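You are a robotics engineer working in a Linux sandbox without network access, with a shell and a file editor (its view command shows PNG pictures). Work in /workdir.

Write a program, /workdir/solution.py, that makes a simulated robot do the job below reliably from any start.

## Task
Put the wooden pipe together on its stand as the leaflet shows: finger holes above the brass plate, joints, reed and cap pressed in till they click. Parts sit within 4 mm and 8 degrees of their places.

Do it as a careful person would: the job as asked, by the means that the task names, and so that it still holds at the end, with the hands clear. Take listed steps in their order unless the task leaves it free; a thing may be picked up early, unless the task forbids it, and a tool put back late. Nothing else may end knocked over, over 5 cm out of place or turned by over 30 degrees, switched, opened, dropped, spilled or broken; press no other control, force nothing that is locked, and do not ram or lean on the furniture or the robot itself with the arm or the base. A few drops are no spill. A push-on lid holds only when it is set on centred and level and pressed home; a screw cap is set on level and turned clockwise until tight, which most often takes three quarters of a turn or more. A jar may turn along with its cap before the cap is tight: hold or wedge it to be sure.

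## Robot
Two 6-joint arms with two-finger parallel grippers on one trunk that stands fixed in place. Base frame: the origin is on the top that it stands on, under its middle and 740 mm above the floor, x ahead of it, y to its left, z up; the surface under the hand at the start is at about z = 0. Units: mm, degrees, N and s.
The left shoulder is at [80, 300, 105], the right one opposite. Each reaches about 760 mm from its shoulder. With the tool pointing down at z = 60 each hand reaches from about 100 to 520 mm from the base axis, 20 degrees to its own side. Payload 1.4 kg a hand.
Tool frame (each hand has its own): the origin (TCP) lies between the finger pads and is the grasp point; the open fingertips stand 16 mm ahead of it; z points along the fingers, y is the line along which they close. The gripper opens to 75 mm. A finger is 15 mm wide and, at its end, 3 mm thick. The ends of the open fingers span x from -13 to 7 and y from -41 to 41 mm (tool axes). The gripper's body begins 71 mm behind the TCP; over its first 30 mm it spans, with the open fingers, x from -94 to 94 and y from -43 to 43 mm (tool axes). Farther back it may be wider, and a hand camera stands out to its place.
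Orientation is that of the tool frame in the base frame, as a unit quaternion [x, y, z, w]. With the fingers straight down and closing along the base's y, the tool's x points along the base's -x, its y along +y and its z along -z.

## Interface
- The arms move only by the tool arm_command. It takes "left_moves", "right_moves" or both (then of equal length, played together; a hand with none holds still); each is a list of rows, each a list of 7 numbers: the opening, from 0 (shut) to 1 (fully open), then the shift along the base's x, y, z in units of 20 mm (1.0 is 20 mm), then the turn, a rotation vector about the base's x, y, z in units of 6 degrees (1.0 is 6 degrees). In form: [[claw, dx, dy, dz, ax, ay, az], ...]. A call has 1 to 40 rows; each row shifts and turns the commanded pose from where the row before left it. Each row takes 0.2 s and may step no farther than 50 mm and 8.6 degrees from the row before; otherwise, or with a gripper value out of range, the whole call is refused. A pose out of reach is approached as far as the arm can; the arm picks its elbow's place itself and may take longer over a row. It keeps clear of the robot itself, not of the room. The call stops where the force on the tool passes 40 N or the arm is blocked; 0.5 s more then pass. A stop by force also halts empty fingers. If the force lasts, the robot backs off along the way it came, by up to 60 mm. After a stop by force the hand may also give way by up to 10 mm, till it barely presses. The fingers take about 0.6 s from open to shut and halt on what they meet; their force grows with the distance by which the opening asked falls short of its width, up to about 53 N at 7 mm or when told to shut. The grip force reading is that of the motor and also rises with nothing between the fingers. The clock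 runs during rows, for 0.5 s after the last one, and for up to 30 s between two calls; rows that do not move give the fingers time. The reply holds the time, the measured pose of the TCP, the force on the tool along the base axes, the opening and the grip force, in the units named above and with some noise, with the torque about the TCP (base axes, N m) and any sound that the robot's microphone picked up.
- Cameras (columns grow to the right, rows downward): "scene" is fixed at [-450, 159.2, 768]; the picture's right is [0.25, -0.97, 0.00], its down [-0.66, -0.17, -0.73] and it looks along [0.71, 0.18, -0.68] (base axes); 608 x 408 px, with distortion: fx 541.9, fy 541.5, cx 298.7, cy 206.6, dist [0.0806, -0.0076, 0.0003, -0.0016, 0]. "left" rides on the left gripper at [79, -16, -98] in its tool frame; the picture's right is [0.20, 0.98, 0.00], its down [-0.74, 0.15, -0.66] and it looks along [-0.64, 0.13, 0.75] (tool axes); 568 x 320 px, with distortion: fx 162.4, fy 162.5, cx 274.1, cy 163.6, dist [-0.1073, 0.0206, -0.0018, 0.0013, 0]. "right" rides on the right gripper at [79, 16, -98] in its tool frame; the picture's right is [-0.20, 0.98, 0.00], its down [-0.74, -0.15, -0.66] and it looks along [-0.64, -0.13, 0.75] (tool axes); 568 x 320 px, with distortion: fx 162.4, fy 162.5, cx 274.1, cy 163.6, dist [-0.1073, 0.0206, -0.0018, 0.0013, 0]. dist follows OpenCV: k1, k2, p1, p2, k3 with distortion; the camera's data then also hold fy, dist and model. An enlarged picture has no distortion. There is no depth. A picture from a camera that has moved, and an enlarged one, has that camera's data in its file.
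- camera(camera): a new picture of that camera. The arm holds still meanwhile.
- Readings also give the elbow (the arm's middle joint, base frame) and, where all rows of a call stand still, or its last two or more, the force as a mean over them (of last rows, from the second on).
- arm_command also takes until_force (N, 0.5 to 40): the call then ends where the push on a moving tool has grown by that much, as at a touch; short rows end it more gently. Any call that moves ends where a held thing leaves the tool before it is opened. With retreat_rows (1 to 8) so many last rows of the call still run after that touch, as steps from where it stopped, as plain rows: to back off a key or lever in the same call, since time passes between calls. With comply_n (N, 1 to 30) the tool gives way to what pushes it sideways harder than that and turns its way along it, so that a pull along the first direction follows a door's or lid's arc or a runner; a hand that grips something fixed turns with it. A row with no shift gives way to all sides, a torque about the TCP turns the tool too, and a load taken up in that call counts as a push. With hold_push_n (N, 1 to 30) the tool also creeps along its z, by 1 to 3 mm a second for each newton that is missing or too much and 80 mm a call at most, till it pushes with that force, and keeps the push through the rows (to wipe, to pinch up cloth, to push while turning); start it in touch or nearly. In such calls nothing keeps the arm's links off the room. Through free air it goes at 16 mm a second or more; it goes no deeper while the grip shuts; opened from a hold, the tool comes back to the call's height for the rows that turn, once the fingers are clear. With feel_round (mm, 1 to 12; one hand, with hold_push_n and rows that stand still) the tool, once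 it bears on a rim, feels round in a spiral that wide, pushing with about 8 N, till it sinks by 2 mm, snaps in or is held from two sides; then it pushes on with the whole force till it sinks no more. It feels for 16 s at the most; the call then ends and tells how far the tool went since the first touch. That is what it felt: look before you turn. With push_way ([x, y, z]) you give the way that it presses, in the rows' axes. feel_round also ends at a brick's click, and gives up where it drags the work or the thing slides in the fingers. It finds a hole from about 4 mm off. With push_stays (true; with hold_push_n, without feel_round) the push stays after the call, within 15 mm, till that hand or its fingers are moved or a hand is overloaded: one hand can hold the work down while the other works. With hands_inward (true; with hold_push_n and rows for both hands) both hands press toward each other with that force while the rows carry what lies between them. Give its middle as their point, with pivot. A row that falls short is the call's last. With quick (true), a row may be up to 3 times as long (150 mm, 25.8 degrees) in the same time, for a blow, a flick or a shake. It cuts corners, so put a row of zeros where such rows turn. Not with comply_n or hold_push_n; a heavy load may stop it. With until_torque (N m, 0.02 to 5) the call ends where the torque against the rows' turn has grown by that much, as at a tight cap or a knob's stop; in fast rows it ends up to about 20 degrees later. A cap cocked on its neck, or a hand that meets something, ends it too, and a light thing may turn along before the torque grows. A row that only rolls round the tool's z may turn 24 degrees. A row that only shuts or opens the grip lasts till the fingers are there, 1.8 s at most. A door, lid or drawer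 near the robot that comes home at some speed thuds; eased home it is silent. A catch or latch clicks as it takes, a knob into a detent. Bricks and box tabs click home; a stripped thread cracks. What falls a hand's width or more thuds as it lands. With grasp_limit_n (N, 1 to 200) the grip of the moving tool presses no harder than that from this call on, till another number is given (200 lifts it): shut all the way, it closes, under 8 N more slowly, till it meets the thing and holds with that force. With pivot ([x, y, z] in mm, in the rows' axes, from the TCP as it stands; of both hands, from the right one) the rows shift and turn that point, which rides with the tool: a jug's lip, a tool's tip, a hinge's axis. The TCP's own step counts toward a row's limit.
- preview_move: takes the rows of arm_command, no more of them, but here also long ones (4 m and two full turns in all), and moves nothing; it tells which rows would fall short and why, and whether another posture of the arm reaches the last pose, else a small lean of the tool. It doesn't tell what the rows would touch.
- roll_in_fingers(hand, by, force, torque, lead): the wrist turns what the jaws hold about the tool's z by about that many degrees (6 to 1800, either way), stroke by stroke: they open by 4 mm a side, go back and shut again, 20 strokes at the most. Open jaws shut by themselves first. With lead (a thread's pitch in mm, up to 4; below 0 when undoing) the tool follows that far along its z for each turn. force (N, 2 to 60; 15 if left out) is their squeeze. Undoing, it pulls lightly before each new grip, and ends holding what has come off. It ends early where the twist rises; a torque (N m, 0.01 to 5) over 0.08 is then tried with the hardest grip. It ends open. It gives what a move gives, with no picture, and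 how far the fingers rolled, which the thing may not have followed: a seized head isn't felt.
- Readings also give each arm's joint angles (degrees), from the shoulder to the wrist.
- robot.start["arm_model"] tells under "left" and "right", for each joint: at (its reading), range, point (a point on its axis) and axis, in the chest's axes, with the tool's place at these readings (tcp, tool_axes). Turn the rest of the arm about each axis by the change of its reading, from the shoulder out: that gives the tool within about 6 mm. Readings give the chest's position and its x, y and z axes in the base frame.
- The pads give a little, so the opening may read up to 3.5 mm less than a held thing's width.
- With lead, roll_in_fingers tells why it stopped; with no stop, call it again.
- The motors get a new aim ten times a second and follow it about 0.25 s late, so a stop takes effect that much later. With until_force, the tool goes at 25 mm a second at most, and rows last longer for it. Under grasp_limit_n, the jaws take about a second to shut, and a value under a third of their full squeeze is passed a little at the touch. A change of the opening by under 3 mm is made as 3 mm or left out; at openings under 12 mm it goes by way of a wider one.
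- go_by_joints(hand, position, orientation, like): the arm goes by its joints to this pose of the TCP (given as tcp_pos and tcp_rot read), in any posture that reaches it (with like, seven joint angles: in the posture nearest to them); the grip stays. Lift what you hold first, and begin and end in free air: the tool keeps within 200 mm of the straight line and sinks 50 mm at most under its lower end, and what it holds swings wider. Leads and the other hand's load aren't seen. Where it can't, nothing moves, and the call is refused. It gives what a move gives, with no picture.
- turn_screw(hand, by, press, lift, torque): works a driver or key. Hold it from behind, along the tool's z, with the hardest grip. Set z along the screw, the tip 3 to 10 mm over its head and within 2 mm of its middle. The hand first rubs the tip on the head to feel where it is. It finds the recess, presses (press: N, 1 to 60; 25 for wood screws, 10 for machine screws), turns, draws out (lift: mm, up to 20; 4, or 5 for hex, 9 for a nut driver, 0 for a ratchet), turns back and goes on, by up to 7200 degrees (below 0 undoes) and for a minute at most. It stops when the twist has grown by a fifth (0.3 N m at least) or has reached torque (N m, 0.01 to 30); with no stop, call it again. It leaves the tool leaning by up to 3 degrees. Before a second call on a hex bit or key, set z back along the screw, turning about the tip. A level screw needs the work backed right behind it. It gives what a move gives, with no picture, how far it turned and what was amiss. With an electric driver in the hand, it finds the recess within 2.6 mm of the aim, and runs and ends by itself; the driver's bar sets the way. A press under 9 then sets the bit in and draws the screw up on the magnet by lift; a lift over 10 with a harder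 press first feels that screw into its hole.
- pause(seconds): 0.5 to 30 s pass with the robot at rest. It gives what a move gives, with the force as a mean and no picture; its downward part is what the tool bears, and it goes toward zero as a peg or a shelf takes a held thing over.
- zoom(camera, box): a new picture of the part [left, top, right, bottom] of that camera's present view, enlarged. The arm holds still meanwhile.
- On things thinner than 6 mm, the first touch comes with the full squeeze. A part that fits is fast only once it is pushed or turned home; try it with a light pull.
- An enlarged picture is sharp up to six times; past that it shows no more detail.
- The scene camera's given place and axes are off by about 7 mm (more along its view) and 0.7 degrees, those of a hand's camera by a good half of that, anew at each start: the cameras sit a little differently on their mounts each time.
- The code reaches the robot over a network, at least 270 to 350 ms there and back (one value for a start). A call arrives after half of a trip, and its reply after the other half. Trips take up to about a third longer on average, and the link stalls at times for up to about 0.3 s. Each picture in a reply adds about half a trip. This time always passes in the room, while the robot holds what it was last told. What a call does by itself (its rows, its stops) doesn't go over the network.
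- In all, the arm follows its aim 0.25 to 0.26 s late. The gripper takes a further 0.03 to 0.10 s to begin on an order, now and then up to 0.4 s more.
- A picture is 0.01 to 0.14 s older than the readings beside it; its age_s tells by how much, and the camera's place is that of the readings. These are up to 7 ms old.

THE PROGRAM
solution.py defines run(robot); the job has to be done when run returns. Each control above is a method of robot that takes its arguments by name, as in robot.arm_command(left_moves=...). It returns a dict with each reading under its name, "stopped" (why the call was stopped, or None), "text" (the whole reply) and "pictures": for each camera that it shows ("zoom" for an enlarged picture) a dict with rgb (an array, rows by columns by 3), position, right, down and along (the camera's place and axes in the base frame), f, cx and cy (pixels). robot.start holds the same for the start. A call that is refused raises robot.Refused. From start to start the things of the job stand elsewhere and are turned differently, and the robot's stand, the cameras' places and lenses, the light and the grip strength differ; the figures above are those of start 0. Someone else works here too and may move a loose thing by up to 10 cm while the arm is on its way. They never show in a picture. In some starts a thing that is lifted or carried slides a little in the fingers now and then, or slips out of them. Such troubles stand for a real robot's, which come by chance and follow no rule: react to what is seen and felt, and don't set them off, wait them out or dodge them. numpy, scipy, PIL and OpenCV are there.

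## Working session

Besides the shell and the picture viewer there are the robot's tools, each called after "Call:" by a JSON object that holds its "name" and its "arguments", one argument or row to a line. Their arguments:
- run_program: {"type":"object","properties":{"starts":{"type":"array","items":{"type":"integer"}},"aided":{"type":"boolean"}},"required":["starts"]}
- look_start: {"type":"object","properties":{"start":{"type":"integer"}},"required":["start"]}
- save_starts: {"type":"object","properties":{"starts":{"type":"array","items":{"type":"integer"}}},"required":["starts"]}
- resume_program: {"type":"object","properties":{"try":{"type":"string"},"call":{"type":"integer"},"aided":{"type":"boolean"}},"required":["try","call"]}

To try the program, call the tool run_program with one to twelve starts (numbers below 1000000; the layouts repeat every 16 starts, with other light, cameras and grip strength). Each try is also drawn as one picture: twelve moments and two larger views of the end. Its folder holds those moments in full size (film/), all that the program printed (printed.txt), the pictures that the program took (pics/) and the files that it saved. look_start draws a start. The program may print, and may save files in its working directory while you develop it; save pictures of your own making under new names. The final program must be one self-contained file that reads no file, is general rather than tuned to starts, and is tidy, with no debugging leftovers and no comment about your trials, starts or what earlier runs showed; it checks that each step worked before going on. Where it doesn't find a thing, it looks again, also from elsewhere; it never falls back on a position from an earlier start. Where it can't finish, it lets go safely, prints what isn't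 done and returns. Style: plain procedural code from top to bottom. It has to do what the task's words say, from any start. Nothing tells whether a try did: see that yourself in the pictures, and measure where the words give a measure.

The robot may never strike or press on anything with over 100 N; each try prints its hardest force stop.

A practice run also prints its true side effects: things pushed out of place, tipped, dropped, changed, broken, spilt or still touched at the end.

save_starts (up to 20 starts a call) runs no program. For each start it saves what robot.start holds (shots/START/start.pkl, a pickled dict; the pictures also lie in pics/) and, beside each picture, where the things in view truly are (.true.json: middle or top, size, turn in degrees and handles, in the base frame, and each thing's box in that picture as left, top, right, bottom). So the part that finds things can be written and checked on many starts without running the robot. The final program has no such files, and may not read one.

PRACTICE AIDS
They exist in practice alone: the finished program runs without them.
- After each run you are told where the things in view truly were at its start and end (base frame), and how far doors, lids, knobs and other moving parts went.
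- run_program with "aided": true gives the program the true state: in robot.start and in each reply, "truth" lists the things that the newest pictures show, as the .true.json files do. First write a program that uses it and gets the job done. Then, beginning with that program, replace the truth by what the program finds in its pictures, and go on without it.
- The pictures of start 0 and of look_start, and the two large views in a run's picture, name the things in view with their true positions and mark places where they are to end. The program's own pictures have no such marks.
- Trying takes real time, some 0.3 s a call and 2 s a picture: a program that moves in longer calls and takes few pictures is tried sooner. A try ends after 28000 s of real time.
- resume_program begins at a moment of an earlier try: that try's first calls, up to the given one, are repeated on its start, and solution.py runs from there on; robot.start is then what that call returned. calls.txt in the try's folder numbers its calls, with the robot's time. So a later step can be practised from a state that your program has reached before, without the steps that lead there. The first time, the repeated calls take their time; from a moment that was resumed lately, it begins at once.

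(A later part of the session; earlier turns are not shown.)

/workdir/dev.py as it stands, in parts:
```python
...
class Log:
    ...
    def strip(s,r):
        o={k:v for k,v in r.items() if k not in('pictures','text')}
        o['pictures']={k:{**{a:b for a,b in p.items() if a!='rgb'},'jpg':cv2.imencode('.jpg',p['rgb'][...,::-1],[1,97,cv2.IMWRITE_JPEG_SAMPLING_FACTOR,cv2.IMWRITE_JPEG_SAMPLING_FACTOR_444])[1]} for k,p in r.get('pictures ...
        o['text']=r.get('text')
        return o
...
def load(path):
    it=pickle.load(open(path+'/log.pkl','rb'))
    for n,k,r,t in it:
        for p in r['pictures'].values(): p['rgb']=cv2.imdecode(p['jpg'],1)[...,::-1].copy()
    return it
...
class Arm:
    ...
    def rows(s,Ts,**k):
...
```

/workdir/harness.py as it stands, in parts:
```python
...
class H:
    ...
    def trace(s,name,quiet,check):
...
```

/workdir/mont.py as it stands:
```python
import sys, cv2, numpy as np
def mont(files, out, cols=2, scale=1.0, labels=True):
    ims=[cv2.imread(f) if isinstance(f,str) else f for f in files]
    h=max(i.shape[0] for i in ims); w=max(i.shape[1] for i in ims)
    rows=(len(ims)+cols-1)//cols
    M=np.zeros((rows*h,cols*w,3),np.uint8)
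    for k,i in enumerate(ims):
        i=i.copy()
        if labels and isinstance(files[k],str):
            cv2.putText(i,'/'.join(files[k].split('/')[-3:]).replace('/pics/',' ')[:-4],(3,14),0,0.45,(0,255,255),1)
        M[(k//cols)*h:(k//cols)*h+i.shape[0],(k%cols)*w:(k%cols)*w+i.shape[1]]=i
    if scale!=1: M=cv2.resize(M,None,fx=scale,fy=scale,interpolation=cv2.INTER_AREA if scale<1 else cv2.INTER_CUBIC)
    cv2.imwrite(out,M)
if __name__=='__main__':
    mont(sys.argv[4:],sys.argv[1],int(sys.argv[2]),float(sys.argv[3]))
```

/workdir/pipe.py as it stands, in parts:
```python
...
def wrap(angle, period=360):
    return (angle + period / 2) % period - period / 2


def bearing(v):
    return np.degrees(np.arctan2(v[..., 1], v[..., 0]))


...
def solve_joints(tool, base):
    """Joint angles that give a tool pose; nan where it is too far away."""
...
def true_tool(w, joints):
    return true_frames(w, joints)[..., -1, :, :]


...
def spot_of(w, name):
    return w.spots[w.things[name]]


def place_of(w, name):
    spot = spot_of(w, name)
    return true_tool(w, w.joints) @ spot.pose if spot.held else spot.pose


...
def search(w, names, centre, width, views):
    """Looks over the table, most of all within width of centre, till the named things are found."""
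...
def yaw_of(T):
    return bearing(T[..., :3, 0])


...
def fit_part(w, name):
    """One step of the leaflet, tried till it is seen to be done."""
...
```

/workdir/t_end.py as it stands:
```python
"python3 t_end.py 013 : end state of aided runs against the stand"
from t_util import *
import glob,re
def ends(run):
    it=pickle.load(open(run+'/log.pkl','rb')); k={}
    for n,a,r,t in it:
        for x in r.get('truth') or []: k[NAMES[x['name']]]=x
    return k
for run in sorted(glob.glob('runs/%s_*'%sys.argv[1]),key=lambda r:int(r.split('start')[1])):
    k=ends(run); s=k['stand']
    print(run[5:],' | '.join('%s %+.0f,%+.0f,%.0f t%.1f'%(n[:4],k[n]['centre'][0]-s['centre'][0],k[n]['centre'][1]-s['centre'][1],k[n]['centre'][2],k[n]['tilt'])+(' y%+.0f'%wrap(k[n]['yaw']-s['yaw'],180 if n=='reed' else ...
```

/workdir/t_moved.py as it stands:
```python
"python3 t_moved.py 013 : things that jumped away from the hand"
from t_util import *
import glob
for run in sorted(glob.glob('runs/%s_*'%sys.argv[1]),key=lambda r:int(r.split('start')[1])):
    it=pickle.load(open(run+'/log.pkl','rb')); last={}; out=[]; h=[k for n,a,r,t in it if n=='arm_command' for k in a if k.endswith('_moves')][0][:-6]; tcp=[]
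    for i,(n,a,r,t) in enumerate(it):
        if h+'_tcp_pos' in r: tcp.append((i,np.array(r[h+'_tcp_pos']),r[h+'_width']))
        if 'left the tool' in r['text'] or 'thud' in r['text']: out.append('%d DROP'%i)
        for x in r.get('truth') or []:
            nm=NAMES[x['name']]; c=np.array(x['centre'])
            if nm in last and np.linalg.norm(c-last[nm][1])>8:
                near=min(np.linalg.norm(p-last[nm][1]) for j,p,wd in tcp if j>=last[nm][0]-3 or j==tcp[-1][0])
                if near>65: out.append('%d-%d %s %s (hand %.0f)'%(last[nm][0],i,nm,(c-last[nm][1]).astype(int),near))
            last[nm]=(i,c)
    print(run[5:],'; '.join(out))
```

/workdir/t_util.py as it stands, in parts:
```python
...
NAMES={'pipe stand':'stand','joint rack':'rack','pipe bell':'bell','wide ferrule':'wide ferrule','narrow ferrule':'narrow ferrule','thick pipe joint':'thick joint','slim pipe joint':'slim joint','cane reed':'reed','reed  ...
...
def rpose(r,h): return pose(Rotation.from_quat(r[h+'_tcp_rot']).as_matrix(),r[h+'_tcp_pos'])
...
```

```bash
cd /workdir && python3 t_end.py 018 | cut -c1-200; tail -32 runs/018_start19/trace.txt | cut -c1-150 | head -22; awk '/fit_part\(cap\)/{f=1} f' runs/018_start18/trace.txt | grep -v "travel(.*True\|go_look.*True" | sed 's/  */ /g' | cut -c1-150 | head -120
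```

```text
018_start16 bell +0,+0,56 t0.0 | thic +0,+0,125 t0.0 y+0 | slim +0,+1,215 t0.0 y-1 | reed +0,+1,277 t1.0 y+0 | cap +0,+1,283 t1.0
018_start17 bell +0,-1,56 t0.0 | thic +0,-1,125 t0.0 y-1 | slim +0,-1,215 t0.0 y+0 | reed +2,+1,277 t0.0 y+2 | cap +0,+0,283 t0.0
018_start18 bell -1,-1,56 t0.0 | thic +0,-1,125 t0.0 y-1 | slim +0,-2,215 t0.0 y-1 | reed +0,-2,277 t0.0 y+2 | cap +554,-141,12 t90.0
018_start19 bell -1,+0,56 t0.0 | thic -1,+0,125 t0.0 y+0 | slim -1,+0,215 t0.0 y-1 | reed -1,-1,277 t0.0 y-12 | cap -1,-1,283 t0.0
018_start20 bell +0,+0,56 t0.0 | thic +0,+0,125 t0.0 y+0 | slim +0,+0,215 t0.0 y+1 | reed +0,+0,277 t0.0 y+3 | cap +0,+0,283 t0.0
018_start21 bell -1,+0,56 t0.0 | thic -1,+1,125 t0.0 y+0 | slim +0,+1,215 t1.0 y+0 | reed +0,+2,277 t1.0 y+1 | cap +1,+2,283 t1.0
018_start22 bell +0,+0,56 t0.0 | thic +0,+0,125 t0.0 y+3 | slim +0,+1,215 t0.0 y+3 | reed -1,+1,277 t0.0 y+1 | cap -1,+1,283 t0.0
018_start23 bell +0,+0,56 t0.0 | thic +0,+0,125 t0.0 y+3 | slim +0,+0,215 t0.0 y+3 | reed +0,-1,277 t0.0 y+20 | cap +0,-1,283 t0.0
018_start28 bell -1,+0,56 t0.0 | thic -1,+0,125 t0.0 y-1 | slim -1,+0,215 t0.0 y+1 | reed -2,+0,277 t0.0 y-5 | cap -2,+0,283 t0.0
018_start29 bell +0,+1,56 t0.0 | thic +0,+1,125 t0.0 y+2 | slim +0,+0,215 t1.0 y+1 | reed +0,-1,277 t1.0 y+2 | cap +0,-1,283 t1.0
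018_start30 bell +0,+1,56 t0.0 | thic -1,+1,125 t0.0 y+1 | slim -1,+0,215 t1.0 y+0 | reed -1,-1,277 t1.0 y-2 | cap -1,-1,283 t1.0
018_start31 bell +0,+0,56 t0.0 | thic +0,+0,125 t0.0 y+0 | slim +0,+0,215 t0.0 y-1 | reed +0,+0,277 t0.0 y+1 | cap +0,+0,283 t0.0
 753 1127.1    -> True
 753 1127.1   lean [-0.5 -0.3  0.0] beyond [0.0 0.0 0.0]
 753 1127.1  -> True
 753 1127.1 step_back()
 753 1127.1 Traceback (most recent call last):
  File "solution.py", line 6, in run
    try: h.check(P.run(h.R))
                 ~~~~~^^^^^
  File "/workdir/pipe.py", line 1944, in run
    step_back(w)
    ~~~~~~~~~^^^
  File "/workdir/harness.py", line 38, in g
    try: r=f(*a,**k)
           ~^^^^^^^^
  File "/workdir/pipe.py", line 1925, in step_back
    go_look(w, target, 330, from_side(target, bearing(w.base[:3, 3] - target), 45))
    ~~~~~~~^^^^^^^^^^^^^^^^^^^^^^^^^^^^^^^^^^^^^^^^^^^^^^^^^^^^^^^^^^^^^^^^^^^^^^^^
  File "/workdir/harness.py", line 38, in g
    try: r=f(*a,**k)
           ~^^^^^^^^
  File "/workdir/pipe.py", line 1162, in go_look
    for k in part[np.minimum(*clearance(w, joints[part], w.opening)) > w.margin + 3]:
 664 1026.2 fit_part(cap)
 664 1026.2 fetch(cap)
 664 1026.2 locate(cap)
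 664 1026.2 inspect(cap)
 667 1032.2 recheck cap hand 1.37 1.52 146 surprise 10.28 [-0.3 0.2 -0.1 -0.0 0.0 0.9]
 670 1036.7 recheck cap hand 1.25 1.48 142 surprise 6.94 [ 0.1 0.2 0.1 0.1 -0.0 0.0]
 670 1036.7 twins cap 4.32 3.19
 670 1036.7 -> True
 670 1036.7 -> True
 670 1036.7 plan cap -4.63 pick -0.60 put -4.04 spin 0.00 az 340 tilt 75.00 roll 180 h 24 feasible 21 170
 670 1036.7 relay -3.30 T[319.4 275.6 12.0]
 670 1036.7 bring(cap,<ns>)
 670 1036.7 take(cap,T[-8.0 -0.0 26.0])
 674 1043.7 recheck cap hand 1.44 1.55 205 surprise 6.17 [ 0.0 0.2 0.0 0.0 -0.0 0.0]
 675 1043.7 recheck cap scene 1.49 1.49 213 surprise 2.02 [-0.1 0.0 -0.1 -0.1 0.1 0.2]
 682 1054.0 gripped 23.00 [ 0.2 -0.6 -0.2 -0.2 -0.0 -0.2]
 682 1054.0 -> True
 684 1056.3 recheck cap hand 1.45 1.45 141 surprise 0.72 [ 1.1 1.0 -0.7 -2.2 1.6 -0.3]
 685 1056.3 recheck cap scene 1.56 1.60 103 surprise 3.73 [-0.0 -0.1 0.3 0.3 -0.2 -0.0]
 685 1056.3 set_down(cap,T[319.4 275.6 12.0])
 687 1064.1 TEXT stopped in row 26 (left hand): the held thing left the tool; the commanded pose is now the measured one
 687 1064.1 travel([ -6.8 0.6 119.0 62.3 3.7 75.6]) -> False
 687 1064.1 forget(cap)
 687 1064.1 locate(cap)
 687 1064.1 search({..},[318.2 277.5 -0.1],120,14)
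 690 1070.6 observe(<pic>) -> []
 690 1070.6 seek cap 1.46 0.73 0.55 0.27 0.82 T[434.1 352.0 12.0]
 690 1070.6 -> True
 690 1070.6 inspect(cap)
 693 1075.3 recheck cap hand 1.41 1.45 176 surprise 4.10 [-0.1 -0.3 -0.2 0.2 0.1 0.4]
 696 1078.5 recheck cap hand 1.49 1.48 274 surprise 5.28 [-0.1 0.2 0.0 -0.1 -0.1 -0.0]
 696 1078.5 twins cap 4.14 3.17
 696 1078.5 -> True
 696 1078.5 -> True
 696 1078.5 plan cap -2.90 pick -1.02 put -1.88 spin 0.00 az 280 tilt 75.00 roll 0 h 34 feasible 26 170
 696 1078.5 bring(cap,<ns>)
 696 1078.5 take(cap,T[-8.2 -0.0 34.1])
 700 1087.2 recheck cap hand 1.56 1.63 273 surprise 7.80 [-0.0 0.2 -0.1 0.1 0.1 0.0]
 707 1097.1 gripped 22.60 [-0.5 -0.1 0.2 0.1 -0.0 0.2]
 707 1097.1 -> True
 709 1099.4 recheck cap hand 1.61 1.61 210 surprise 0.93 [-1.2 1.3 -2.1 -0.0 -0.0 -0.1]
 711 1104.5 TEXT heard: thud
 711 1104.5 TEXT stopped in row 12 (left hand): the held thing left the tool; the commanded pose is now the measured one
 711 1104.5 travel([ 37.7 -13.5 95.7 24.6 2.5 -0.7]) -> False
 711 1104.5 forget(cap)
 711 1104.5 locate(cap)
 711 1104.5 search({..},[439.5 390.4 -11.4],120,14)
 714 1106.6 observe(<pic>) -> [stand,bell]
 717 1110.9 observe(<pic>) -> [stand,bell]
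 720 1121.0 observe(<pic>) -> []
 723 1125.9 observe(<pic>) -> [stand,bell,wide ferrule]
 726 1132.1 observe(<pic>) -> []
 729 1136.8 observe(<pic>) -> [stand,rack,thick joint,bell,wide ferrule]
 732 1142.4 observe(<pic>) -> []
 735 1152.2 observe(<pic>) -> [stand,thick joint,bell,wide ferrule]
 735 1152.2 seek cap 1.12 0.46 0.31 0.50 1.00 T[408.4 759.2 12.0]
 738 1164.7 observe(<pic>) -> []
 741 1173.9 observe(<pic>) -> [stand,thick joint,slim joint,bell,reed,wide ferrule,narrow ferrule]
 741 1173.9 seek cap 0.74 0.40 0.21 0.18 1.00 T[175.5 572.5 12.0]
 744 1180.8 observe(<pic>) -> []
 747 1187.5 observe(<pic>) -> [stand,thick joint,slim joint,bell,wide ferrule,narrow ferrule]
 747 1187.5 seek cap 0.72 0.41 0.22 0.14 1.00 T[196.1 593.0 12.0]
 750 1194.5 observe(<pic>) -> [stand,bell]
 753 1197.5 observe(<pic>) -> [stand,thick joint,bell]
 753 1197.5 -> False
 753 1197.5 search({..},[439.5 390.4 -11.4],240,14)
 756 1203.6 observe(<pic>) -> [stand,bell]
 759 1208.3 observe(<pic>) -> []
 762 1212.1 observe(<pic>) -> []
 765 1219.8 observe(<pic>) -> []
 765 1219.8 seek cap 0.42 0.21 0.04 0.25 1.00 T[606.3 205.1 0.0]
 768 1230.2 observe(<pic>) -> [stand,thick joint,bell,wide ferrule,narrow ferrule]
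 768 1230.2 seek cap 1.29 0.81 0.48 0.00 1.00 T[243.4 927.4 12.0]
 771 1237.4 observe(<pic>) -> [stand,bell]
 774 1244.0 observe(<pic>) -> [stand,thick joint,slim joint,bell,wide ferrule,narrow ferrule]
 774 1244.0 seek cap 0.60 0.34 0.18 0.12 1.00 T[286.3 621.8 12.0]
 777 1253.1 observe(<pic>) -> []
 780 1258.4 observe(<pic>) -> [stand,bell,wide ferrule]
 780 1258.4 seek cap 0.53 0.24 0.14 0.20 1.00 T[150.9 487.9 0.0]
 783 1266.4 observe(<pic>) -> [rack]
 786 1271.0 observe(<pic>) -> [stand,rack,thick joint,bell,wide ferrule,narrow ferrule]
 789 1276.4 observe(<pic>) -> []
 789 1276.4 go_look([520.0 160.0 0.0],280,fn) -> False
 792 1285.9 observe(<pic>) -> [stand,thick joint,bell,wide ferrule]
 792 1285.9 seek cap 0.51 0.28 0.22 0.01 1.00 T[433.9 786.2 0.0]
 792 1285.9 -> False
 792 1285.9 search({..},[439.5 390.4 -11.4],360,14)
 795 1296.7 observe(<pic>) -> []
 798 1301.0 observe(<pic>) -> [stand,thick joint,bell,wide ferrule]
 798 1301.0 go_look([520.0 160.0 0.0],280,fn) -> False
 801 1308.5 observe(<pic>) -> [rack]
 804 1313.5 observe(<pic>) -> [stand,thick joint,slim joint,bell,wide ferrule,narrow ferrule]
 804 1313.5 seek cap 0.76 0.35 0.15 0.36 0.80 T[111.4 387.6 12.0]
 804 1313.5 go_look([560.0 160.0 0.0],280,fn) -> False
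 807 1321.6 observe(<pic>) -> [stand,thick joint,bell,wide ferrule]
 810 1330.5 observe(<pic>) -> []
 810 1330.5 seek cap 1.04 0.55 0.41 0.11 0.88 T[195.3 687.3 12.0]
 814 1343.5 observe(<pic>) -> []
 814 1343.5 seek cap 0.38 0.22 0.09 0.11 1.00 T[517.6 302.4 0.0]
 814 1343.5 go_look([440.0 40.0 0.0],280,fn) -> False
 817 1352.2 observe(<pic>) -> [rack]
 817 1352.2 seek cap 1.03 0.41 0.33 0.42 1.00 T[ 50.4 207.4 12.0]
 821 1364.4 observe(<pic>) -> [stand,thick joint,bell,wide ferrule,narrow ferrule]
 824 1376.4 observe(<pic>) -> []
 824 1376.4 seek cap 0.51 0.16 0.06 0.41 1.00 T[149.5 532.2 12.0]
 827 1386.9 observe(<pic>) -> [rack]
 827 1386.9 seek cap 0.96 0.46 0.21 0.42 1.00 T[ 53.9 -237.2 12.0]
 827 1386.9 -> False
 827 1386.9 search({..},[439.5 390.4 -11.4],480,14)
 830 1392.6 observe(<pic>) -> [rack]
 833 1397.0 observe(<pic>) -> [stand,thick joint,bell,wide ferrule]
 833 1397.0 seek cap 0.73 0.37 0.20 0.22 1.00 T[353.6 718.9 12.0]
 833 1397.0 go_look([520.0 160.0 0.0],280,fn) -> False
 836 1405.5 observe(<pic>) -> [rack]
 839 1414.4 observe(<pic>) -> [stand,bell]
 839 1414.4 seek cap 1.14 0.66 0.48 0.00 1.00 T[386.6 812.5 0.0]
 839 1414.4 go_look([520.0 120.0 0.0],280,fn) -> False
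 842 1425.5 observe(<pic>) -> [stand,thick joint,bell,wide ferrule]
 842 1425.5 seek cap 0.66 0.32 0.19 0.23 1.00 T[443.0 783.8 12.0]
 845 1433.2 observe(<pic>) -> [rack]
```

```bash
cd /workdir && cat > t_slip.py <<'E'
from t_util import *
import glob
for run in sorted([r for a in sys.argv[1:] for r in glob.glob('runs/%s_*'%a)],key=lambda r:int(r.split('start')[1])):
    try: it=pickle.load(open(run+'/log.pkl','rb'))
    except: continue
    k={}; rel=None; lifts=0
    for i,(n,a,r,t) in enumerate(it):
        tr={NAMES[x['name']]:x for x in r.get('truth') or []}; k.update(tr)
        if 'reed' in tr and 'slim joint' in tr: rel=wrap(tr['reed']['yaw']-tr['slim joint']['yaw'],180)
        if n=='arm_command' and 'grasp_limit_n' in a: tg=r['t']; h=[x for x in a if x.endswith('_moves')][0][:-6]; pg=np.array(r[h+'_tcp_pos']); lifts+=1; wd=r[h+'_width']
        if 'left the tool' in (r.get('text') or ''):
            row=int(r['text'].split('stopped in row ')[1].split()[0]); R=np.array(a[h+'_moves']); p=np.array(r[h+'_tcp_pos'])
            print('  ',run[5:],'call',i,'grip#',lifts,'w',wd,'t-since-grip %.1f'%(r['t']-tg),'row',row,'/',len(R),'from',pg,'at',p,'v %.0f mm/s %.0f deg/s'%(np.linalg.norm(R[row-1,1:4])*100,np.linalg.norm(R[row-1,4:])*30),'thud' in r['text'])
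    print(run[5:],'reed-slim yaw',rel,'grips',lifts)
E
python3 t_slip.py 013 015 018
```

```text
013_start0 reed-slim yaw -29.0 grips 19
013_start1 reed-slim yaw 35.0 grips 7
   015_start1 call 227 grip# 3 w 26.6 t-since-grip 2.0 row 7 / 7 from [ 223.6  448.3   21.1] at [ 224.9  448.5   56.1] v 29 mm/s 0 deg/s False
015_start1 reed-slim yaw 35.0 grips 12
013_start2 reed-slim yaw -13.0 grips 25
015_start2 reed-slim yaw 0.0 grips 28
013_start3 reed-slim yaw -8.0 grips 20
013_start4 reed-slim yaw 9.0 grips 26
013_start5 reed-slim yaw 0.0 grips 18
013_start6 reed-slim yaw 6.0 grips 16
   013_start7 call 335 grip# 9 w 22.2 t-since-grip 6.7 row 9 / 19 from [ 494.9 -492.0   72.1] at [ 470.9 -326.7  233.2] v 138 mm/s 25 deg/s True
013_start7 reed-slim yaw 5.0 grips 21
013_start8 reed-slim yaw 32.0 grips 0
015_start8 reed-slim yaw -4.0 grips 20
013_start9 reed-slim yaw -10.0 grips 20
015_start9 reed-slim yaw -1.0 grips 23
013_start10 reed-slim yaw 22.0 grips 20
013_start11 reed-slim yaw 41.0 grips 18
015_start12 reed-slim yaw 0.0 grips 17
   015_start13 call 151 grip# 3 w 32.7 t-since-grip 2.5 row 7 / 7 from [ 172.1 -144.1   20.6] at [ 172.4 -143.8   61.9] v 29 mm/s 0 deg/s False
   015_start13 call 213 grip# 5 w 26.7 t-since-grip 6.8 row 10 / 22 from [ 402.0 -339.2   18.0] at [ 362.5 -332.7  181.1] v 93 mm/s 36 deg/s False
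015_start13 reed-slim yaw 35.0 grips 11
015_start14 reed-slim yaw 53.0 grips 16
015_start15 reed-slim yaw 0.0 grips 21
018_start16 reed-slim yaw 1.0 grips 15
018_start17 reed-slim yaw 1.0 grips 19
   018_start18 call 687 grip# 17 w 23.0 t-since-grip 10.1 row 26 / 26 from [ 226.6  386.0   20.8] at [ 306.5  304.2   56.9] v 37 mm/s 25 deg/s False
   018_start18 call 711 grip# 18 w 22.6 t-since-grip 7.4 row 12 / 32 from [ 409.4  374.4   20.4] at [ 432.7  411.3  151.9] v 37 mm/s 20 deg/s True
018_start18 reed-slim yaw 3.0 grips 18
018_start19 reed-slim yaw -11.0 grips 16
   018_start20 call 95 grip# 1 w 31.8 t-since-grip 6.0 row 6 / 8 from [ 389.9  621.3   51.2] at [ 303.4  503.9  141.9] v 160 mm/s 6 deg/s False
018_start20 reed-slim yaw 2.0 grips 15
   018_start21 call 624 grip# 12 w 22.6 t-since-grip 42.2 row 32 / 32 from [ 252.7 -239.2   22.3] at [ 260.0 -238.2   68.1] v 31 mm/s 19 deg/s False
018_start21 reed-slim yaw 1.0 grips 15
   018_start22 call 105 grip# 1 w 32.1 t-since-grip 2.2 row 7 / 7 from [ 351.1 -214.5   42.6] at [ 350.8 -213.6   81.5] v 29 mm/s 0 deg/s False
018_start22 reed-slim yaw -2.0 grips 18
018_start23 reed-slim yaw 17.0 grips 16
   018_start28 call 388 grip# 7 w 27.3 t-since-grip 2.4 row 7 / 7 from [ 218.0  436.8   22.0] at [ 219.2  437.0   61.7] v 29 mm/s 0 deg/s False
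018_start28 reed-slim yaw -6.0 grips 12
018_start29 reed-slim yaw 1.0 grips 17
018_start30 reed-slim yaw -2.0 grips 18
018_start31 reed-slim yaw 2.0 grips 15
```

```bash
cd /workdir && python3 - <<'E'
from t_util import *
for run,lo,hi in(('018_start18',680,730),):
    it=pickle.load(open('runs/'+run+'/log.pkl','rb'))
    for i,(n,a,r,t) in enumerate(it):
        tr={NAMES[x['name']]:x for x in r.get('truth') or []}
        if lo<=i<=hi and 'cap' in tr: print(i,n,r.get('t'),tr['cap']['centre'],tr['cap']['tilt'],tr['cap']['yaw'],r.get('left_tcp_pos'),r.get('left_width'))
E
python3 t_moved.py 018 | cut -c1-200
```

```text
680 arm_command 1051.5 [223.0, 392.0, 12.0] 90 -126.0 [226.5, 385.7, 20.8] 39.8
681 arm_command 1052.6 [223.0, 392.0, 12.0] 90 -126.0 [226.5, 385.7, 20.8] 39.8
682 arm_command 1054.0 [224.0, 391.0, 12.0] 90 -42.0 [226.6, 386.0, 20.8] 23.0
683 arm_command 1056.3 [224.0, 391.0, 51.0] 90 -40.0 [227.9, 385.3, 59.6] 23.0
684 zoom None [224.0, 391.0, 51.0] 90 -41.0 None None
685 zoom None [224.0, 391.0, 51.0] 90 -42.0 None None
686 preview_move None [224.0, 391.0, 51.0] 90 -44.0 None None
687 arm_command 1064.1 [355.0, 326.0, 12.0] 90 -142.0 [306.5, 304.2, 56.9] 0.0
688 preview_move None [383.0, 348.0, 12.0] 90 38.0 None None
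689 arm_command 1070.6 [412.0, 370.0, 12.0] 90 -142.0 [358.6, 307.3, 156.6] 0.0
690 zoom None [412.0, 370.0, 12.0] 90 -142.0 None None
691 preview_move None [412.0, 370.0, 12.0] 90 -142.0 None None
692 arm_command 1075.3 [412.0, 370.0, 12.0] 90 -142.0 [426.0, 454.7, 67.6] 0.0
693 zoom None [412.0, 370.0, 12.0] 90 -142.0 None None
694 preview_move None [412.0, 370.0, 12.0] 90 -142.0 None None
695 arm_command 1078.5 [412.0, 370.0, 12.0] 90 -142.0 [456.1, 308.3, 64.4] 0.0
696 zoom None [412.0, 370.0, 12.0] 90 -142.0 None None
697 arm_command 1081.5 [412.0, 370.0, 12.0] 90 -142.0 [457.0, 307.8, 65.5] 40.2
698 preview_move None [412.0, 370.0, 12.0] 90 -142.0 None None
699 arm_command 1087.2 [412.0, 370.0, 12.0] 90 -142.0 [402.7, 384.5, 62.9] 40.2
700 zoom None [412.0, 370.0, 12.0] 90 -142.0 None None
701 arm_command 1089.1 [412.0, 370.0, 12.0] 90 -142.0 [405.1, 381.2, 52.7] 40.2
702 arm_command 1091.0 [412.0, 370.0, 12.0] 90 -142.0 [410.0, 373.7, 21.0] 40.2
703 arm_command 1092.1 [412.0, 370.0, 12.0] 90 -142.0 [409.7, 373.6, 19.6] 40.2
704 arm_command 1093.2 [412.0, 370.0, 12.0] 90 -142.0 [411.1, 374.5, 19.3] 40.2
705 arm_command 1094.2 [412.0, 370.0, 12.0] 90 -142.0 [410.3, 374.1, 19.6] 40.2
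706 arm_command 1095.3 [412.0, 370.0, 12.0] 90 -142.0 [410.2, 374.2, 19.8] 40.2
707 arm_command 1097.1 [411.0, 370.0, 12.0] 90 -142.0 [409.4, 374.4, 20.4] 22.6
708 arm_command 1099.4 [410.0, 371.0, 51.0] 90 -142.0 [408.8, 375.4, 59.5] 22.6
709 zoom None [410.0, 371.0, 51.0] 90 -142.0 None None
710 preview_move None [410.0, 371.0, 51.0] 90 -142.0 None None
711 arm_command 1104.5 [571.0, 480.0, 12.0] 90 -10.0 [432.7, 411.3, 151.9] 0.0
712 preview_move None [655.0, 465.0, 12.0] 90 -10.0 None None
713 arm_command 1106.6 [876.0, 425.0, 12.0] 90 -10.0 [479.4, 382.9, 224.9] 0.0
714 zoom None [905.0, 420.0, 12.0] 90 170.0 None None
715 preview_move None [942.0, 413.0, 12.0] 90 -10.0 None None
716 arm_command 1110.9 [942.0, 413.0, 12.0] 90 -10.0 [401.5, 383.5, 158.2] 0.0
717 zoom None [942.0, 413.0, 12.0] 90 -10.0 None None
718 preview_move None [942.0, 413.0, 12.0] 90 -10.0 None None
719 arm_command 1121.0 [942.0, 413.0, 12.0] 90 -10.0 [482.9, 254.3, 181.5] 0.0
720 zoom None [942.0, 413.0, 12.0] 90 -10.0 None None
721 preview_move None [942.0, 413.0, 12.0] 90 -10.0 None None
722 arm_command 1125.9 [942.0, 413.0, 12.0] 90 -10.0 [397.0, 436.8, 144.7] 0.0
723 zoom None [942.0, 413.0, 12.0] 90 -10.0 None None
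724 preview_move None [942.0, 413.0, 12.0] 90 -10.0 None None
725 arm_command 1132.1 [942.0, 413.0, 12.0] 90 -10.0 [479.4, 259.9, 185.8] 0.0
726 zoom None [942.0, 413.0, 12.0] 90 -10.0 None None
727 preview_move None [942.0, 413.0, 12.0] 90 -10.0 None None
728 arm_command 1136.8 [942.0, 413.0, 12.0] 90 -10.0 [301.0, 509.2, 134.0] 0.0
729 zoom None [942.0, 413.0, 12.0] 90 -10.0 None None
730 preview_move None [942.0, 413.0, 12.0] 90 -10.0 None None
018_start16 
018_start17 
018_start18 687 DROP; 687-688 cap [ 28  22   0] (hand 70); 688-689 cap [ 29  22   0] (hand 99); 711 DROP; 711-712 cap [ 84 -15   0] (hand 199); 712-713 cap [221 -40   0] (hand 268); 713-714 cap [29 -5
018_start19 
018_start20 95 DROP
018_start21 613-614 reed [ 9 -7  0] (hand 67); 620-621 slim joint [-9  5  0] (hand 103); 624 DROP
018_start22 105 DROP
018_start23 
018_start28 43-62 leaflet [ -5 -42   0] (hand 174); 388 DROP
018_start29 
018_start30 
018_start31 
```

```bash
cd /workdir && cat > t_ry.py <<'E'
"true reed yaw against the slim joint, with the trace's key lines"
from t_util import *
import re
for run in sys.argv[1:]:
    it=pickle.load(open('runs/'+run+'/log.pkl','rb')); L=open('runs/'+run+'/trace.txt').read().split('\n'); k={}; last=None; rows=[]
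    lo=[int(l.split()[0]) for l in L if 'fit_part(reed)' in l][0]
    for i,(n,a,r,t) in enumerate(it):
        tr={NAMES[x['name']]:x for x in r.get('truth') or []}; k.update(tr)
        if i>=lo and 'reed' in tr:
            s=(k['reed']['yaw'],k['slim joint']['yaw'],k['thick joint']['yaw'])
            if last is None or max(abs(np.subtract(s,last)))>1: rows.append((i,1,'      TRUE reed %.0f slim %.0f thick %.0f z %.0f'%(*s,k['reed']['centre'][2]))); last=s
    for l in L:
        if l.strip() and l.split()[0].isdigit() and int(l.split()[0])>=lo and re.search('plan|stroke -?\d|facing error|snap|insert\(|press_home|yaws|leave_on|twins reed|on pipe|gripped',l): rows.append((int(l.split()[0]),0,re.sub(' +',' ',l)[:130]))
    print(run)
    for i,_,s in sorted(rows,key=lambda r:r[:2]): print(i if _ else '',s)
E
python3 t_ry.py 018_start19 018_start23 2>/dev/null
```

```text
018_start19
  602 904.8 yaws [114.2 112.8] stand 114.71
  602 904.8 facing error 1.20
602       TRUE reed -8 slim 113 thick 114 z 33
  608 913.9 twins reed 2.50 2.35 3.85 3.84 2.55 2.60
  608 913.9 plan reed -5.90 pick -1.21 put -4.69 spin 210 az 210 tilt 52.50 roll 0 h 21 feasible 34 3
  618 927.8 gripped 7.90 [ 0.3 0.1 -0.0 0.1 0.1 0.1]
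618       TRUE reed -21 slim 113 thick 114 z 33
623       TRUE reed -78 slim 113 thick 114 z 312
  625 936.3 insert(reed,113.51)
  646 960.0 press_home(reed)
  650 965.7 TEXT heard: snap
  651 969.0 leave_on_pipe(reed)
  660 984.1 twins reed 3.61 2.73 2.32 2.22 2.30 3.39
  660 984.1 on pipe reed [-1.3 0.1 0.1] tilt 0.46
  668 998.2 yaws [114.2 114.6] stand 114.75
  668 998.2 facing error 0.35
  674 1007.2 plan cap -4.28 pick -1.36 put -2.92 spin 0.00 az 210 tilt 67.50 roll 0 h 24 feasible 14 20
  683 1018.7 gripped 23.00 [-0.0 0.2 0.6 -0.2 0.0 -0.3]
  690 1030.7 insert(cap,324.75)
  720 1065.0 press_home(cap)
  723 1069.2 TEXT heard: snap
  724 1072.5 leave_on_pipe(cap)
  733 1088.3 on pipe cap [ 0.4 0.0 -0.7] tilt 0.55
  741 1100.8 yaws [115.4 115.5] stand 114.70
  741 1100.8 facing error -0.74
018_start23
  528 760.0 yaws [] stand 118.46
  528 760.0 facing error 0.32
  528 760.0 stroke 50.00 1.66 az 220 tilt 67.50
528       TRUE reed -59 slim 118 thick 117 z 33
  539 780.2 gripped 28.70 [ 0.1 -0.5 0.5 -0.2 -0.0 0.1]
541       TRUE reed -59 slim 167 thick 167 z 33
  549 800.6 twins reed 3.53 3.54 2.15 2.13 2.31 3.12
  549 800.6 plan reed -3.50 pick -0.93 put -2.58 spin 210 az 210 tilt 45.00 roll 0 h 21 feasible 32 44
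  557 813.2 gripped 7.80 [ 0.7 0.3 -0.0 0.1 -0.0 0.1]
557       TRUE reed -44 slim 167 thick 167 z 33
562       TRUE reed 4 slim 167 thick 167 z 310
  564 821.8 insert(reed,167.69)
  583 843.5 press_home(reed)
  590 852.4 TEXT heard: snap
  591 856.4 leave_on_pipe(reed)
  599 867.1 twins reed 3.49 2.70 2.05 2.32 2.90 2.39
  599 867.1 on pipe reed [ 4.6 1.5 -0.2] tilt 1.21
  607 877.3 yaws [164.0 166.2] stand 118.47
  607 877.3 facing error -46.58
  607 877.3 stroke -46.58 1.50 az 210 tilt 67.50
  618 895.2 gripped 28.70 [ 0.0 -0.4 0.0 0.0 0.0 -0.1]
620       TRUE reed -42 slim 121 thick 121 z 277
  630 910.9 yaws [] stand 118.46
  630 910.9 facing error -0.34
  636 922.1 plan cap -2.53 pick -0.64 put -1.89 spin 0.00 az 260 tilt 82.50 roll 0 h 34 feasible 33 146
  671 968.1 plan cap -2.46 pick -0.46 put -2.00 spin 0.00 az 260 tilt 90.00 roll 0 h 34 feasible 15 146
  679 978.7 gripped 22.60 [ 0.2 -0.1 0.5 0.0 -0.1 -0.2]
  686 987.9 insert(cap,378.46)
  709 1016.3 press_home(cap)
  712 1021.7 TEXT heard: snap
  713 1025.7 leave_on_pipe(cap)
  721 1038.8 on pipe cap [-2.2 -0.0 -0.9] tilt 1.82
  730 1057.2 yaws [] stand 118.45
  730 1057.2 facing error -0.36
  754 1098.5 gripped 22.60 [-0.0 -1.0 -0.1 0.3 0.1 0.1]
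```

```bash
cd /workdir && cat > t_ry2.py <<'E'
"error of the reed's estimated yaw, picture by picture"
from t_util import *
import glob,re
for run in sorted([r for a in sys.argv[1:] for r in glob.glob('runs/%s_*'%a)],key=lambda r:int(r.split('start')[1])):
    it=pickle.load(open(run+'/log.pkl','rb')); sn=pickle.load(open(run+'/snaps.pkl','rb')); L=open(run+'/trace.txt').read().split('\n'); k={}
    lo=[int(l.split()[0]) for l in L if 'fit_part(reed)' in l]; hi=[int(l.split()[0]) for l in L if 'fit_part(cap)' in l]
    if not lo: continue
    ev={int(l.split()[0]):'SNAP' for l in L if 'snap' in l}; out=[]; last=None
    for i,(n,a,r,t) in enumerate(it):
        for x in r.get('truth') or []: k[NAMES[x['name']]]=x
        if not lo[0]<=i<=(hi or [9999])[0]: continue
        if i in ev: out.append('SNAP')
        if 'grasp_limit_n' in a:
            h=[x for x in a if x.endswith('_moves')][0][:-6]
            if r[h+'_width']<11:
                w=sn[max(j for j in sn if j<i)]; T=true_tool(w,solve_joints(rpose(r,h),w.base)); off=yaw_of(place_of(w,'stand'))-k['stand']['yaw']
                out.append('GRIP(t%.0f askew %.0f->%.0f)'%(np.degrees(np.arccos(-T[2,2])),wrap(bearing(T[:3,1])-90-off-py,180),wrap(bearing(T[:3,1])-90-off-k['reed']['yaw'],180)))
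        py=k['reed']['yaw']
        if i in sn and 'reed' in sn[i].things:
            w=sn[i]; e=wrap(yaw_of(place_of(w,'reed'))-yaw_of(place_of(w,'stand'))-k['reed']['yaw']+k['stand']['yaw'],180); s='%.0f'%e+'h'*spot_of(w,'reed').held
            if s!=last: out.append(s); last=s
    print(run[5:],*out)
E
python3 t_ry2.py 015 018 | cut -c1-260
```

```text
015_start2 -0 GRIP(t30 askew -10->-14) -5 -3 -2 GRIP(t53 askew -12->-15) -5h -4h -3h -4h -3h -2h GRIP(t53 askew -15->-15) SNAP -2 1 48 3
015_start8 0 -0 GRIP(t52 askew -20->-21) -1h 0h 1h -0h GRIP(t53 askew -20->-20) SNAP 4 -0 -1
015_start9 1 -0 GRIP(t53 askew 30->30) -0h 0h 1h GRIP(t53 askew 30->30) SNAP 0 -2
015_start12 -1 GRIP(t45 askew -1->-1) -1h -0h GRIP(t45 askew -1->-1) 15 1 GRIP(t90 askew 0->-1) -2 1 0 GRIP(t52 askew 0->0) GRIP(t52 askew 0->0) SNAP 1
015_start14 1 GRIP(t52 askew -20->-19) 1h 4h GRIP(t52 askew -16->-16) -50
015_start15 -1 GRIP(t45 askew -1->-1) -1h -0h -1h -0h GRIP(t46 askew -0->-0) SNAP -1 -0
018_start16 0 GRIP(t23 askew -20->-20) 1 0 GRIP(t45 askew -20->-20) 1h 0h 1h SNAP 1
018_start17 -2 GRIP(t45 askew -22->-21) -1h -0h SNAP 1 0
018_start18 -0 GRIP(t30 askew -10->-10) -1 GRIP(t52 askew -11->-14) -4h -3h -2h SNAP -2 -0 1 0
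018_start19 -71 -77 -1 -0 GRIP(t53 askew 30->43) 13h 12h 11h 12h SNAP 11 4
018_start20 -3 -1 GRIP(t0 askew 10->10) 0 1 GRIP(t45 askew 21->21) 1h -0h -1h SNAP -1 -0 -1
018_start21 30 1 0 GRIP(t53 askew -20->-20) -0h 0h -0h SNAP 0 1
018_start22 -1 GRIP(t53 askew 29->29) 0h -1h -0h 0h SNAP 0 -2 -3
018_start23 1 -1 -0 GRIP(t45 askew 30->15) -15h -16h SNAP -16 -6 -4
018_start28 -2 -1 GRIP(t45 askew 9->16) 6h 5h 4h SNAP 4 0 -0
018_start29 -0 -1 -0 GRIP(t45 askew 19->19) -2h -1h SNAP -2 -1
018_start30 0 GRIP(t53 askew -20->-19) 1h 2h SNAP 3 0 -0
018_start31 0 -1 GRIP(t45 askew -1->-1) -1h -0h -1h SNAP -1 0 -0
```

```bash
cd /workdir && cat > t_roll.py <<'E'
"true yaw change of the joints from the last look before a press to after it"
from t_util import *
import glob,re
for run in sorted([r for a in sys.argv[1:] for r in glob.glob('runs/%s_*'%a)],key=lambda r:int(r.split('start')[1])):
    it=pickle.load(open(run+'/log.pkl','rb')); L=open(run+'/trace.txt').read().split('\n'); k={}; H=[]
    for n,a,r,t in it:
        for x in r.get('truth') or []: k={**k,NAMES[x['name']]:x}
        H.append(k)
    out=[]
    for j,l in enumerate(L):
        m=re.search(r'(take_in_place|stroke)\((thick joint|slim joint)',l)
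        if m:
            i=int(l.split()[0]); g=next((int(x.split()[0]) for x in L[j:j+14] if 'gripped' in x),None)
            if g is None: continue
            n=m.group(2); d=wrap(H[g][n]['yaw']-H[i][n]['yaw'])
            if m.group(1)=='stroke': out.append('%.0f'%d)
            else:
                e=next(int(x.split()[0]) for x in L[j:] if 'leave_on_pipe' in x)+2
                rel=lambda h: wrap(h[n]['yaw']-h['thick joint' if n[0]=='s' else 'stand']['yaw'])
                out.append('[%s %.0f: %.0f>%.0f>%.0f]'%(n[:2],d,rel(H[i]),rel(H[g]),rel(H[e])))
    print(run[5:],*out)
E
python3 t_roll.py 015 018 | cut -c1-200; awk '/fit_part\(cap\)/{f=1} f' runs/018_start21/trace.txt | grep -v "travel(.*True\|go_look.*True" | sed 's/  */ /g' | cut -c1-150 | head -90
```

```text
015_start1 0 0 [th 0: 0>0>0] -1 0
015_start2 1 [th 0: 1>1>1] 0 1 0 0 [sl 1: -1>-1>0] 1 0 0
015_start8 0 -1 [th 0: 0>0>0] [sl 0: 1>1>0]
015_start9 -1 [th 0: 1>1>2] 0 [sl 0: 1>1>1] -1
015_start12 0 [th 0: 0>0>0] [sl 0: 1>1>1] 0
015_start13 0 0 [th 0: 0>0>0]
015_start14 0 [th 0: -1>-1>-1] 0 [sl 0: 0>0>-1] -1 0 0
015_start15 0 0 [th -1: 1>0>1] [sl 0: 1>1>1]
018_start16 0 [th 0: 0>0>0] 0 0 [sl 0: 0>-1>-1] 0
018_start17 -1 1 [th 0: 1>1>0] 1 0 0 [sl 0: 0>0>0] 0 -1 0
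018_start18 0 [th 1: 0>1>1] 0 0 0 [sl 0: 0>0>0] 0 0 1
018_start19 0 [th 0: -1>-1>0] 0 0 [sl 0: -1>-1>-1] -1
018_start20 0 [th 0: -1>-1>-1] [sl 0: 1>1>1] 0 0
018_start21 0 [th 0: 0>0>0] [sl 0: 1>1>0]
018_start22 1 [th -1: 1>0>0] 0 -1 [sl 0: 1>1>1] 1 0 1
018_start23 0 [th 0: -2>-2>-2] 0 0 [sl 0: 0>0>0] 0 1 0
018_start28 0 0 [th 0: -1>-1>-1] [sl 0: 2>2>2]
018_start29 0 0 [th 0: 0>0>1] 0 0 0 0 [sl 0: 0>0>0]
018_start30 0 [th 0: 1>1>1] 0 [sl 0: 1>1>1] 0 0 0 0
018_start31 0 0 [th 0: 0>0>0] 0 0 [sl 0: 0>0>-1] 0
 552 863.1 fit_part(cap)
 552 863.1 fetch(cap)
 552 863.1 locate(cap)
 552 863.1 inspect(cap)
 555 869.0 recheck cap hand 1.27 1.29 145 surprise 1.46 [ 0.0 0.1 -0.1 0.0 0.1 -0.0]
 558 872.0 recheck cap hand 1.34 1.46 149 surprise 5.39 [ 0.1 0.2 0.1 -0.0 -0.1 0.2]
 558 872.0 twins cap 3.90 2.91
 558 872.0 -> True
 558 872.0 -> True
 558 872.0 plan cap -inf pick -inf put -inf spin -0.00 az 0 tilt 0.00 roll 0 h 24 feasible 16 43
 558 872.0 relay -3.97 T[ 278.9 -276.7 12.0]
 558 872.0 bring(cap,<ns>)
 558 872.0 take(cap,T[-8.0 0.0 36.0])
 562 877.9 recheck cap hand 1.43 1.52 206 surprise 4.27 [ 0.1 0.1 -0.0 -0.0 -0.0 0.1]
 563 877.9 recheck cap scene 1.40 1.40 107 surprise 1.87 [ 0.0 -0.1 0.0 -0.0 -0.0 -0.1]
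 568 885.6 gripped 22.90 [ 0.4 -0.0 -0.0 -0.0 0.1 -0.1]
 568 885.6 -> True
 570 887.8 recheck cap hand 1.33 1.33 140 surprise 1.61 [ 0.7 0.2 -0.9 1.0 2.7 -0.1]
 571 887.8 recheck cap scene 1.72 1.70 23 surprise 0.90 [-0.0 0.0 0.0 -0.0 -0.1 -0.0]
 571 887.8 set_down(cap,T[ 278.9 -276.7 12.0])
 574 891.8 recheck cap hand 1.28 1.27 137 surprise 0.13 [-0.0 0.1 0.1 -0.1 -0.1 -0.0]
 575 891.8 recheck cap scene 1.02 1.20 65 surprise 26.11 [ 0.3 -0.2 2.0 -4.0 -3.8 0.4]
 578 897.4 lower [ 0.1 1.1 3.7 0.1 0.2 -0.1] F [-1.2 0.0 -0.4]
 579 898.6 lower [ 0.9 0.2 1.5 0.1 0.2 -0.2] F [-0.2 -0.2 3.8]
 580 899.7 lower [ 0.5 1.1 0.9 0.2 0.2 -0.1] F [0.0 0.1 6.1]
 582 903.5 locate(cap)
 582 903.5 inspect(cap)
 585 905.3 recheck cap hand 1.48 1.48 174 surprise 4.08 [ 1.4 1.0 -0.1 0.0 0.0 0.3]
 588 910.0 recheck cap hand 1.57 1.69 273 surprise 11.68 [-0.2 0.5 0.1 -0.0 -0.0 0.1]
 588 910.0 twins cap 4.39 3.13
 588 910.0 -> True
 588 910.0 -> True
 588 910.0 plan cap -3.11 pick -0.75 put -2.35 spin -0.00 az 340 tilt 67.50 roll 0 h 34 feasible 32 44
 588 910.0 bring(cap,<ns>)
 588 910.0 take(cap,T[-8.2 0.0 35.2])
 592 917.5 recheck cap hand 1.39 1.66 172 surprise 10.26 [-0.2 0.5 -0.0 -0.0 -0.0 -0.0]
 598 925.6 gripped 22.60 [-0.2 -0.5 -0.5 -0.4 -0.1 0.2]
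 598 925.6 -> True
 600 927.9 recheck cap hand 1.79 1.79 215 surprise 1.45 [ 1.6 -1.4 -1.9 -0.4 -0.4 0.6]
 603 936.0 recheck cap hand 1.75 1.71 215 surprise 0.18 [ 0.2 -0.1 0.0 -0.1 -0.0 0.0]
 604 936.0 recheck cap scene FAIL 0 0 None
 604 936.0 insert(cap,341.94)
 604 936.0 line_up(cap,341.94,143)
 605 936.0 recheck cap hand 1.75 1.78 138 surprise 0.61 [ 0.1 -0.1 -0.0 -0.0 0.0 0.0]
 605 936.0 recheck slim joint hand 0.88 1.15 82 surprise 5.50 [ 0.0 -0.0 -0.1 0.1 0.1 -0.0]
 606 936.0 recheck cap scene FAIL 0 0 None
 606 936.0 recheck slim joint scene 1.07 1.07 153 surprise 1.42 [-0.0 -0.0 -0.0 -0.0 0.1 0.0]
 606 936.0 miss [ -2.6 -0.5 -14.2 0.2 -0.5 -0.5]
 610 942.2 recheck cap hand 1.76 1.77 149 surprise 0.22 [ 0.1 -0.1 -0.0 -0.0 0.0 0.0]
 610 942.2 recheck slim joint hand 0.82 1.06 99 surprise 9.24 [ 0.2 -0.0 -0.2 0.0 0.1 0.0]
 611 942.2 recheck cap scene FAIL 0 0 None
 611 942.2 recheck slim joint scene 1.07 1.08 152 surprise 2.12 [-0.0 -0.0 -0.0 -0.0 0.1 0.0]
 611 942.2 miss [ 0.5 0.0 -0.2 0.1 0.0 -0.1]
 613 945.7 -> True
 614 948.7 line_up(cap,341.94,113.00)
 615 948.7 recheck cap hand 1.70 1.71 146 surprise 0.09 [ 0.1 -0.0 0.0 -0.0 0.0 0.0]
 615 948.7 recheck slim joint hand 0.51 1.16 97 surprise 68.30 [ 1.6 -2.2 -2.3 2.3 3.2 -0.1]
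 616 948.7 recheck cap scene FAIL 0 0 None
 616 948.7 recheck slim joint scene 0.92 1.20 140 surprise 5.54 [ 1.7 -0.7 -0.3 -0.0 -0.2 -0.0]
 616 948.7 miss [ 1.5 -1.4 -20.9 3.7 3.5 -0.3]
 621 956.3 -> False
 621 956.3 -> False
 622 959.7 set_down(cap,T[ 279.5 -275.1 12.0])
 624 967.8 TEXT stopped in row 32 (right hand): the held thing left the tool; the commanded pose is now the measured one
 624 967.8 travel([ 48.3 -18.5 140.3 57.7 21.6 -85.0]) -> False
 624 967.8 forget(cap)
 624 967.8 locate(cap)
 624 967.8 search({..},[ 285.5 -275.7 -0.2],120,14)
 627 970.5 observe(<pic>) -> []
 627 970.5 seek cap 1.71 0.62 0.60 0.70 1.00 T[ 311.6 -285.8 12.0]
 627 970.5 -> True
 627 970.5 inspect(cap)
 630 976.6 recheck cap hand 1.39 1.37 181 surprise 6.03 [-0.0 1.2 -0.3 0.1 0.1 0.6]
 633 979.8 recheck cap hand 1.13 1.17 209 surprise 2.02 [-0.1 0.1 -0.1 0.2 0.2 0.1]
 633 979.8 twins cap 3.85 3.18
 633 979.8 -> True
 633 979.8 -> True
 633 979.8 plan cap -4.04 pick -1.74 put -2.30 spin 0.00 az 340 tilt 75.00 roll 0 h 34 feasible 32 64
 633 979.8 bring(cap,<ns>)
 633 979.8 take(cap,T[-8.2 -0.0 34.1])
 637 988.6 recheck cap hand 1.56 1.57 274 surprise 7.88 [-0.2 0.1 -0.1 0.2 0.2 0.0]
 643 996.8 gripped 22.90 [ 0.8 -0.4 0.4 0.1 0.0 0.2]
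 643 996.8 -> True
 645 999.0 recheck cap hand 1.61 1.61 219 surprise 1.15 [ 1.6 -2.0 -1.0 -0.8 -0.7 0.3]
 648 1007.0 recheck cap hand 1.57 1.59 218 surprise 0.47 [ 0.3 -0.2 0.1 -0.2 -0.1 -0.0]
 648 1007.0 insert(cap,341.93)
 648 1007.0 line_up(cap,341.93,143)
 649 1007.0 recheck cap hand 1.52 1.50 134 surprise 0.47 [ 0.1 -0.1 0.0 -0.0 -0.0 0.0]
 649 1007.0 recheck slim joint hand 0.82 1.03 81 surprise 33.54 [ 0.1 2.1 0.1 -1.6 -2.7 0.0]
 650 1007.0 recheck cap scene FAIL 0 0 None
```

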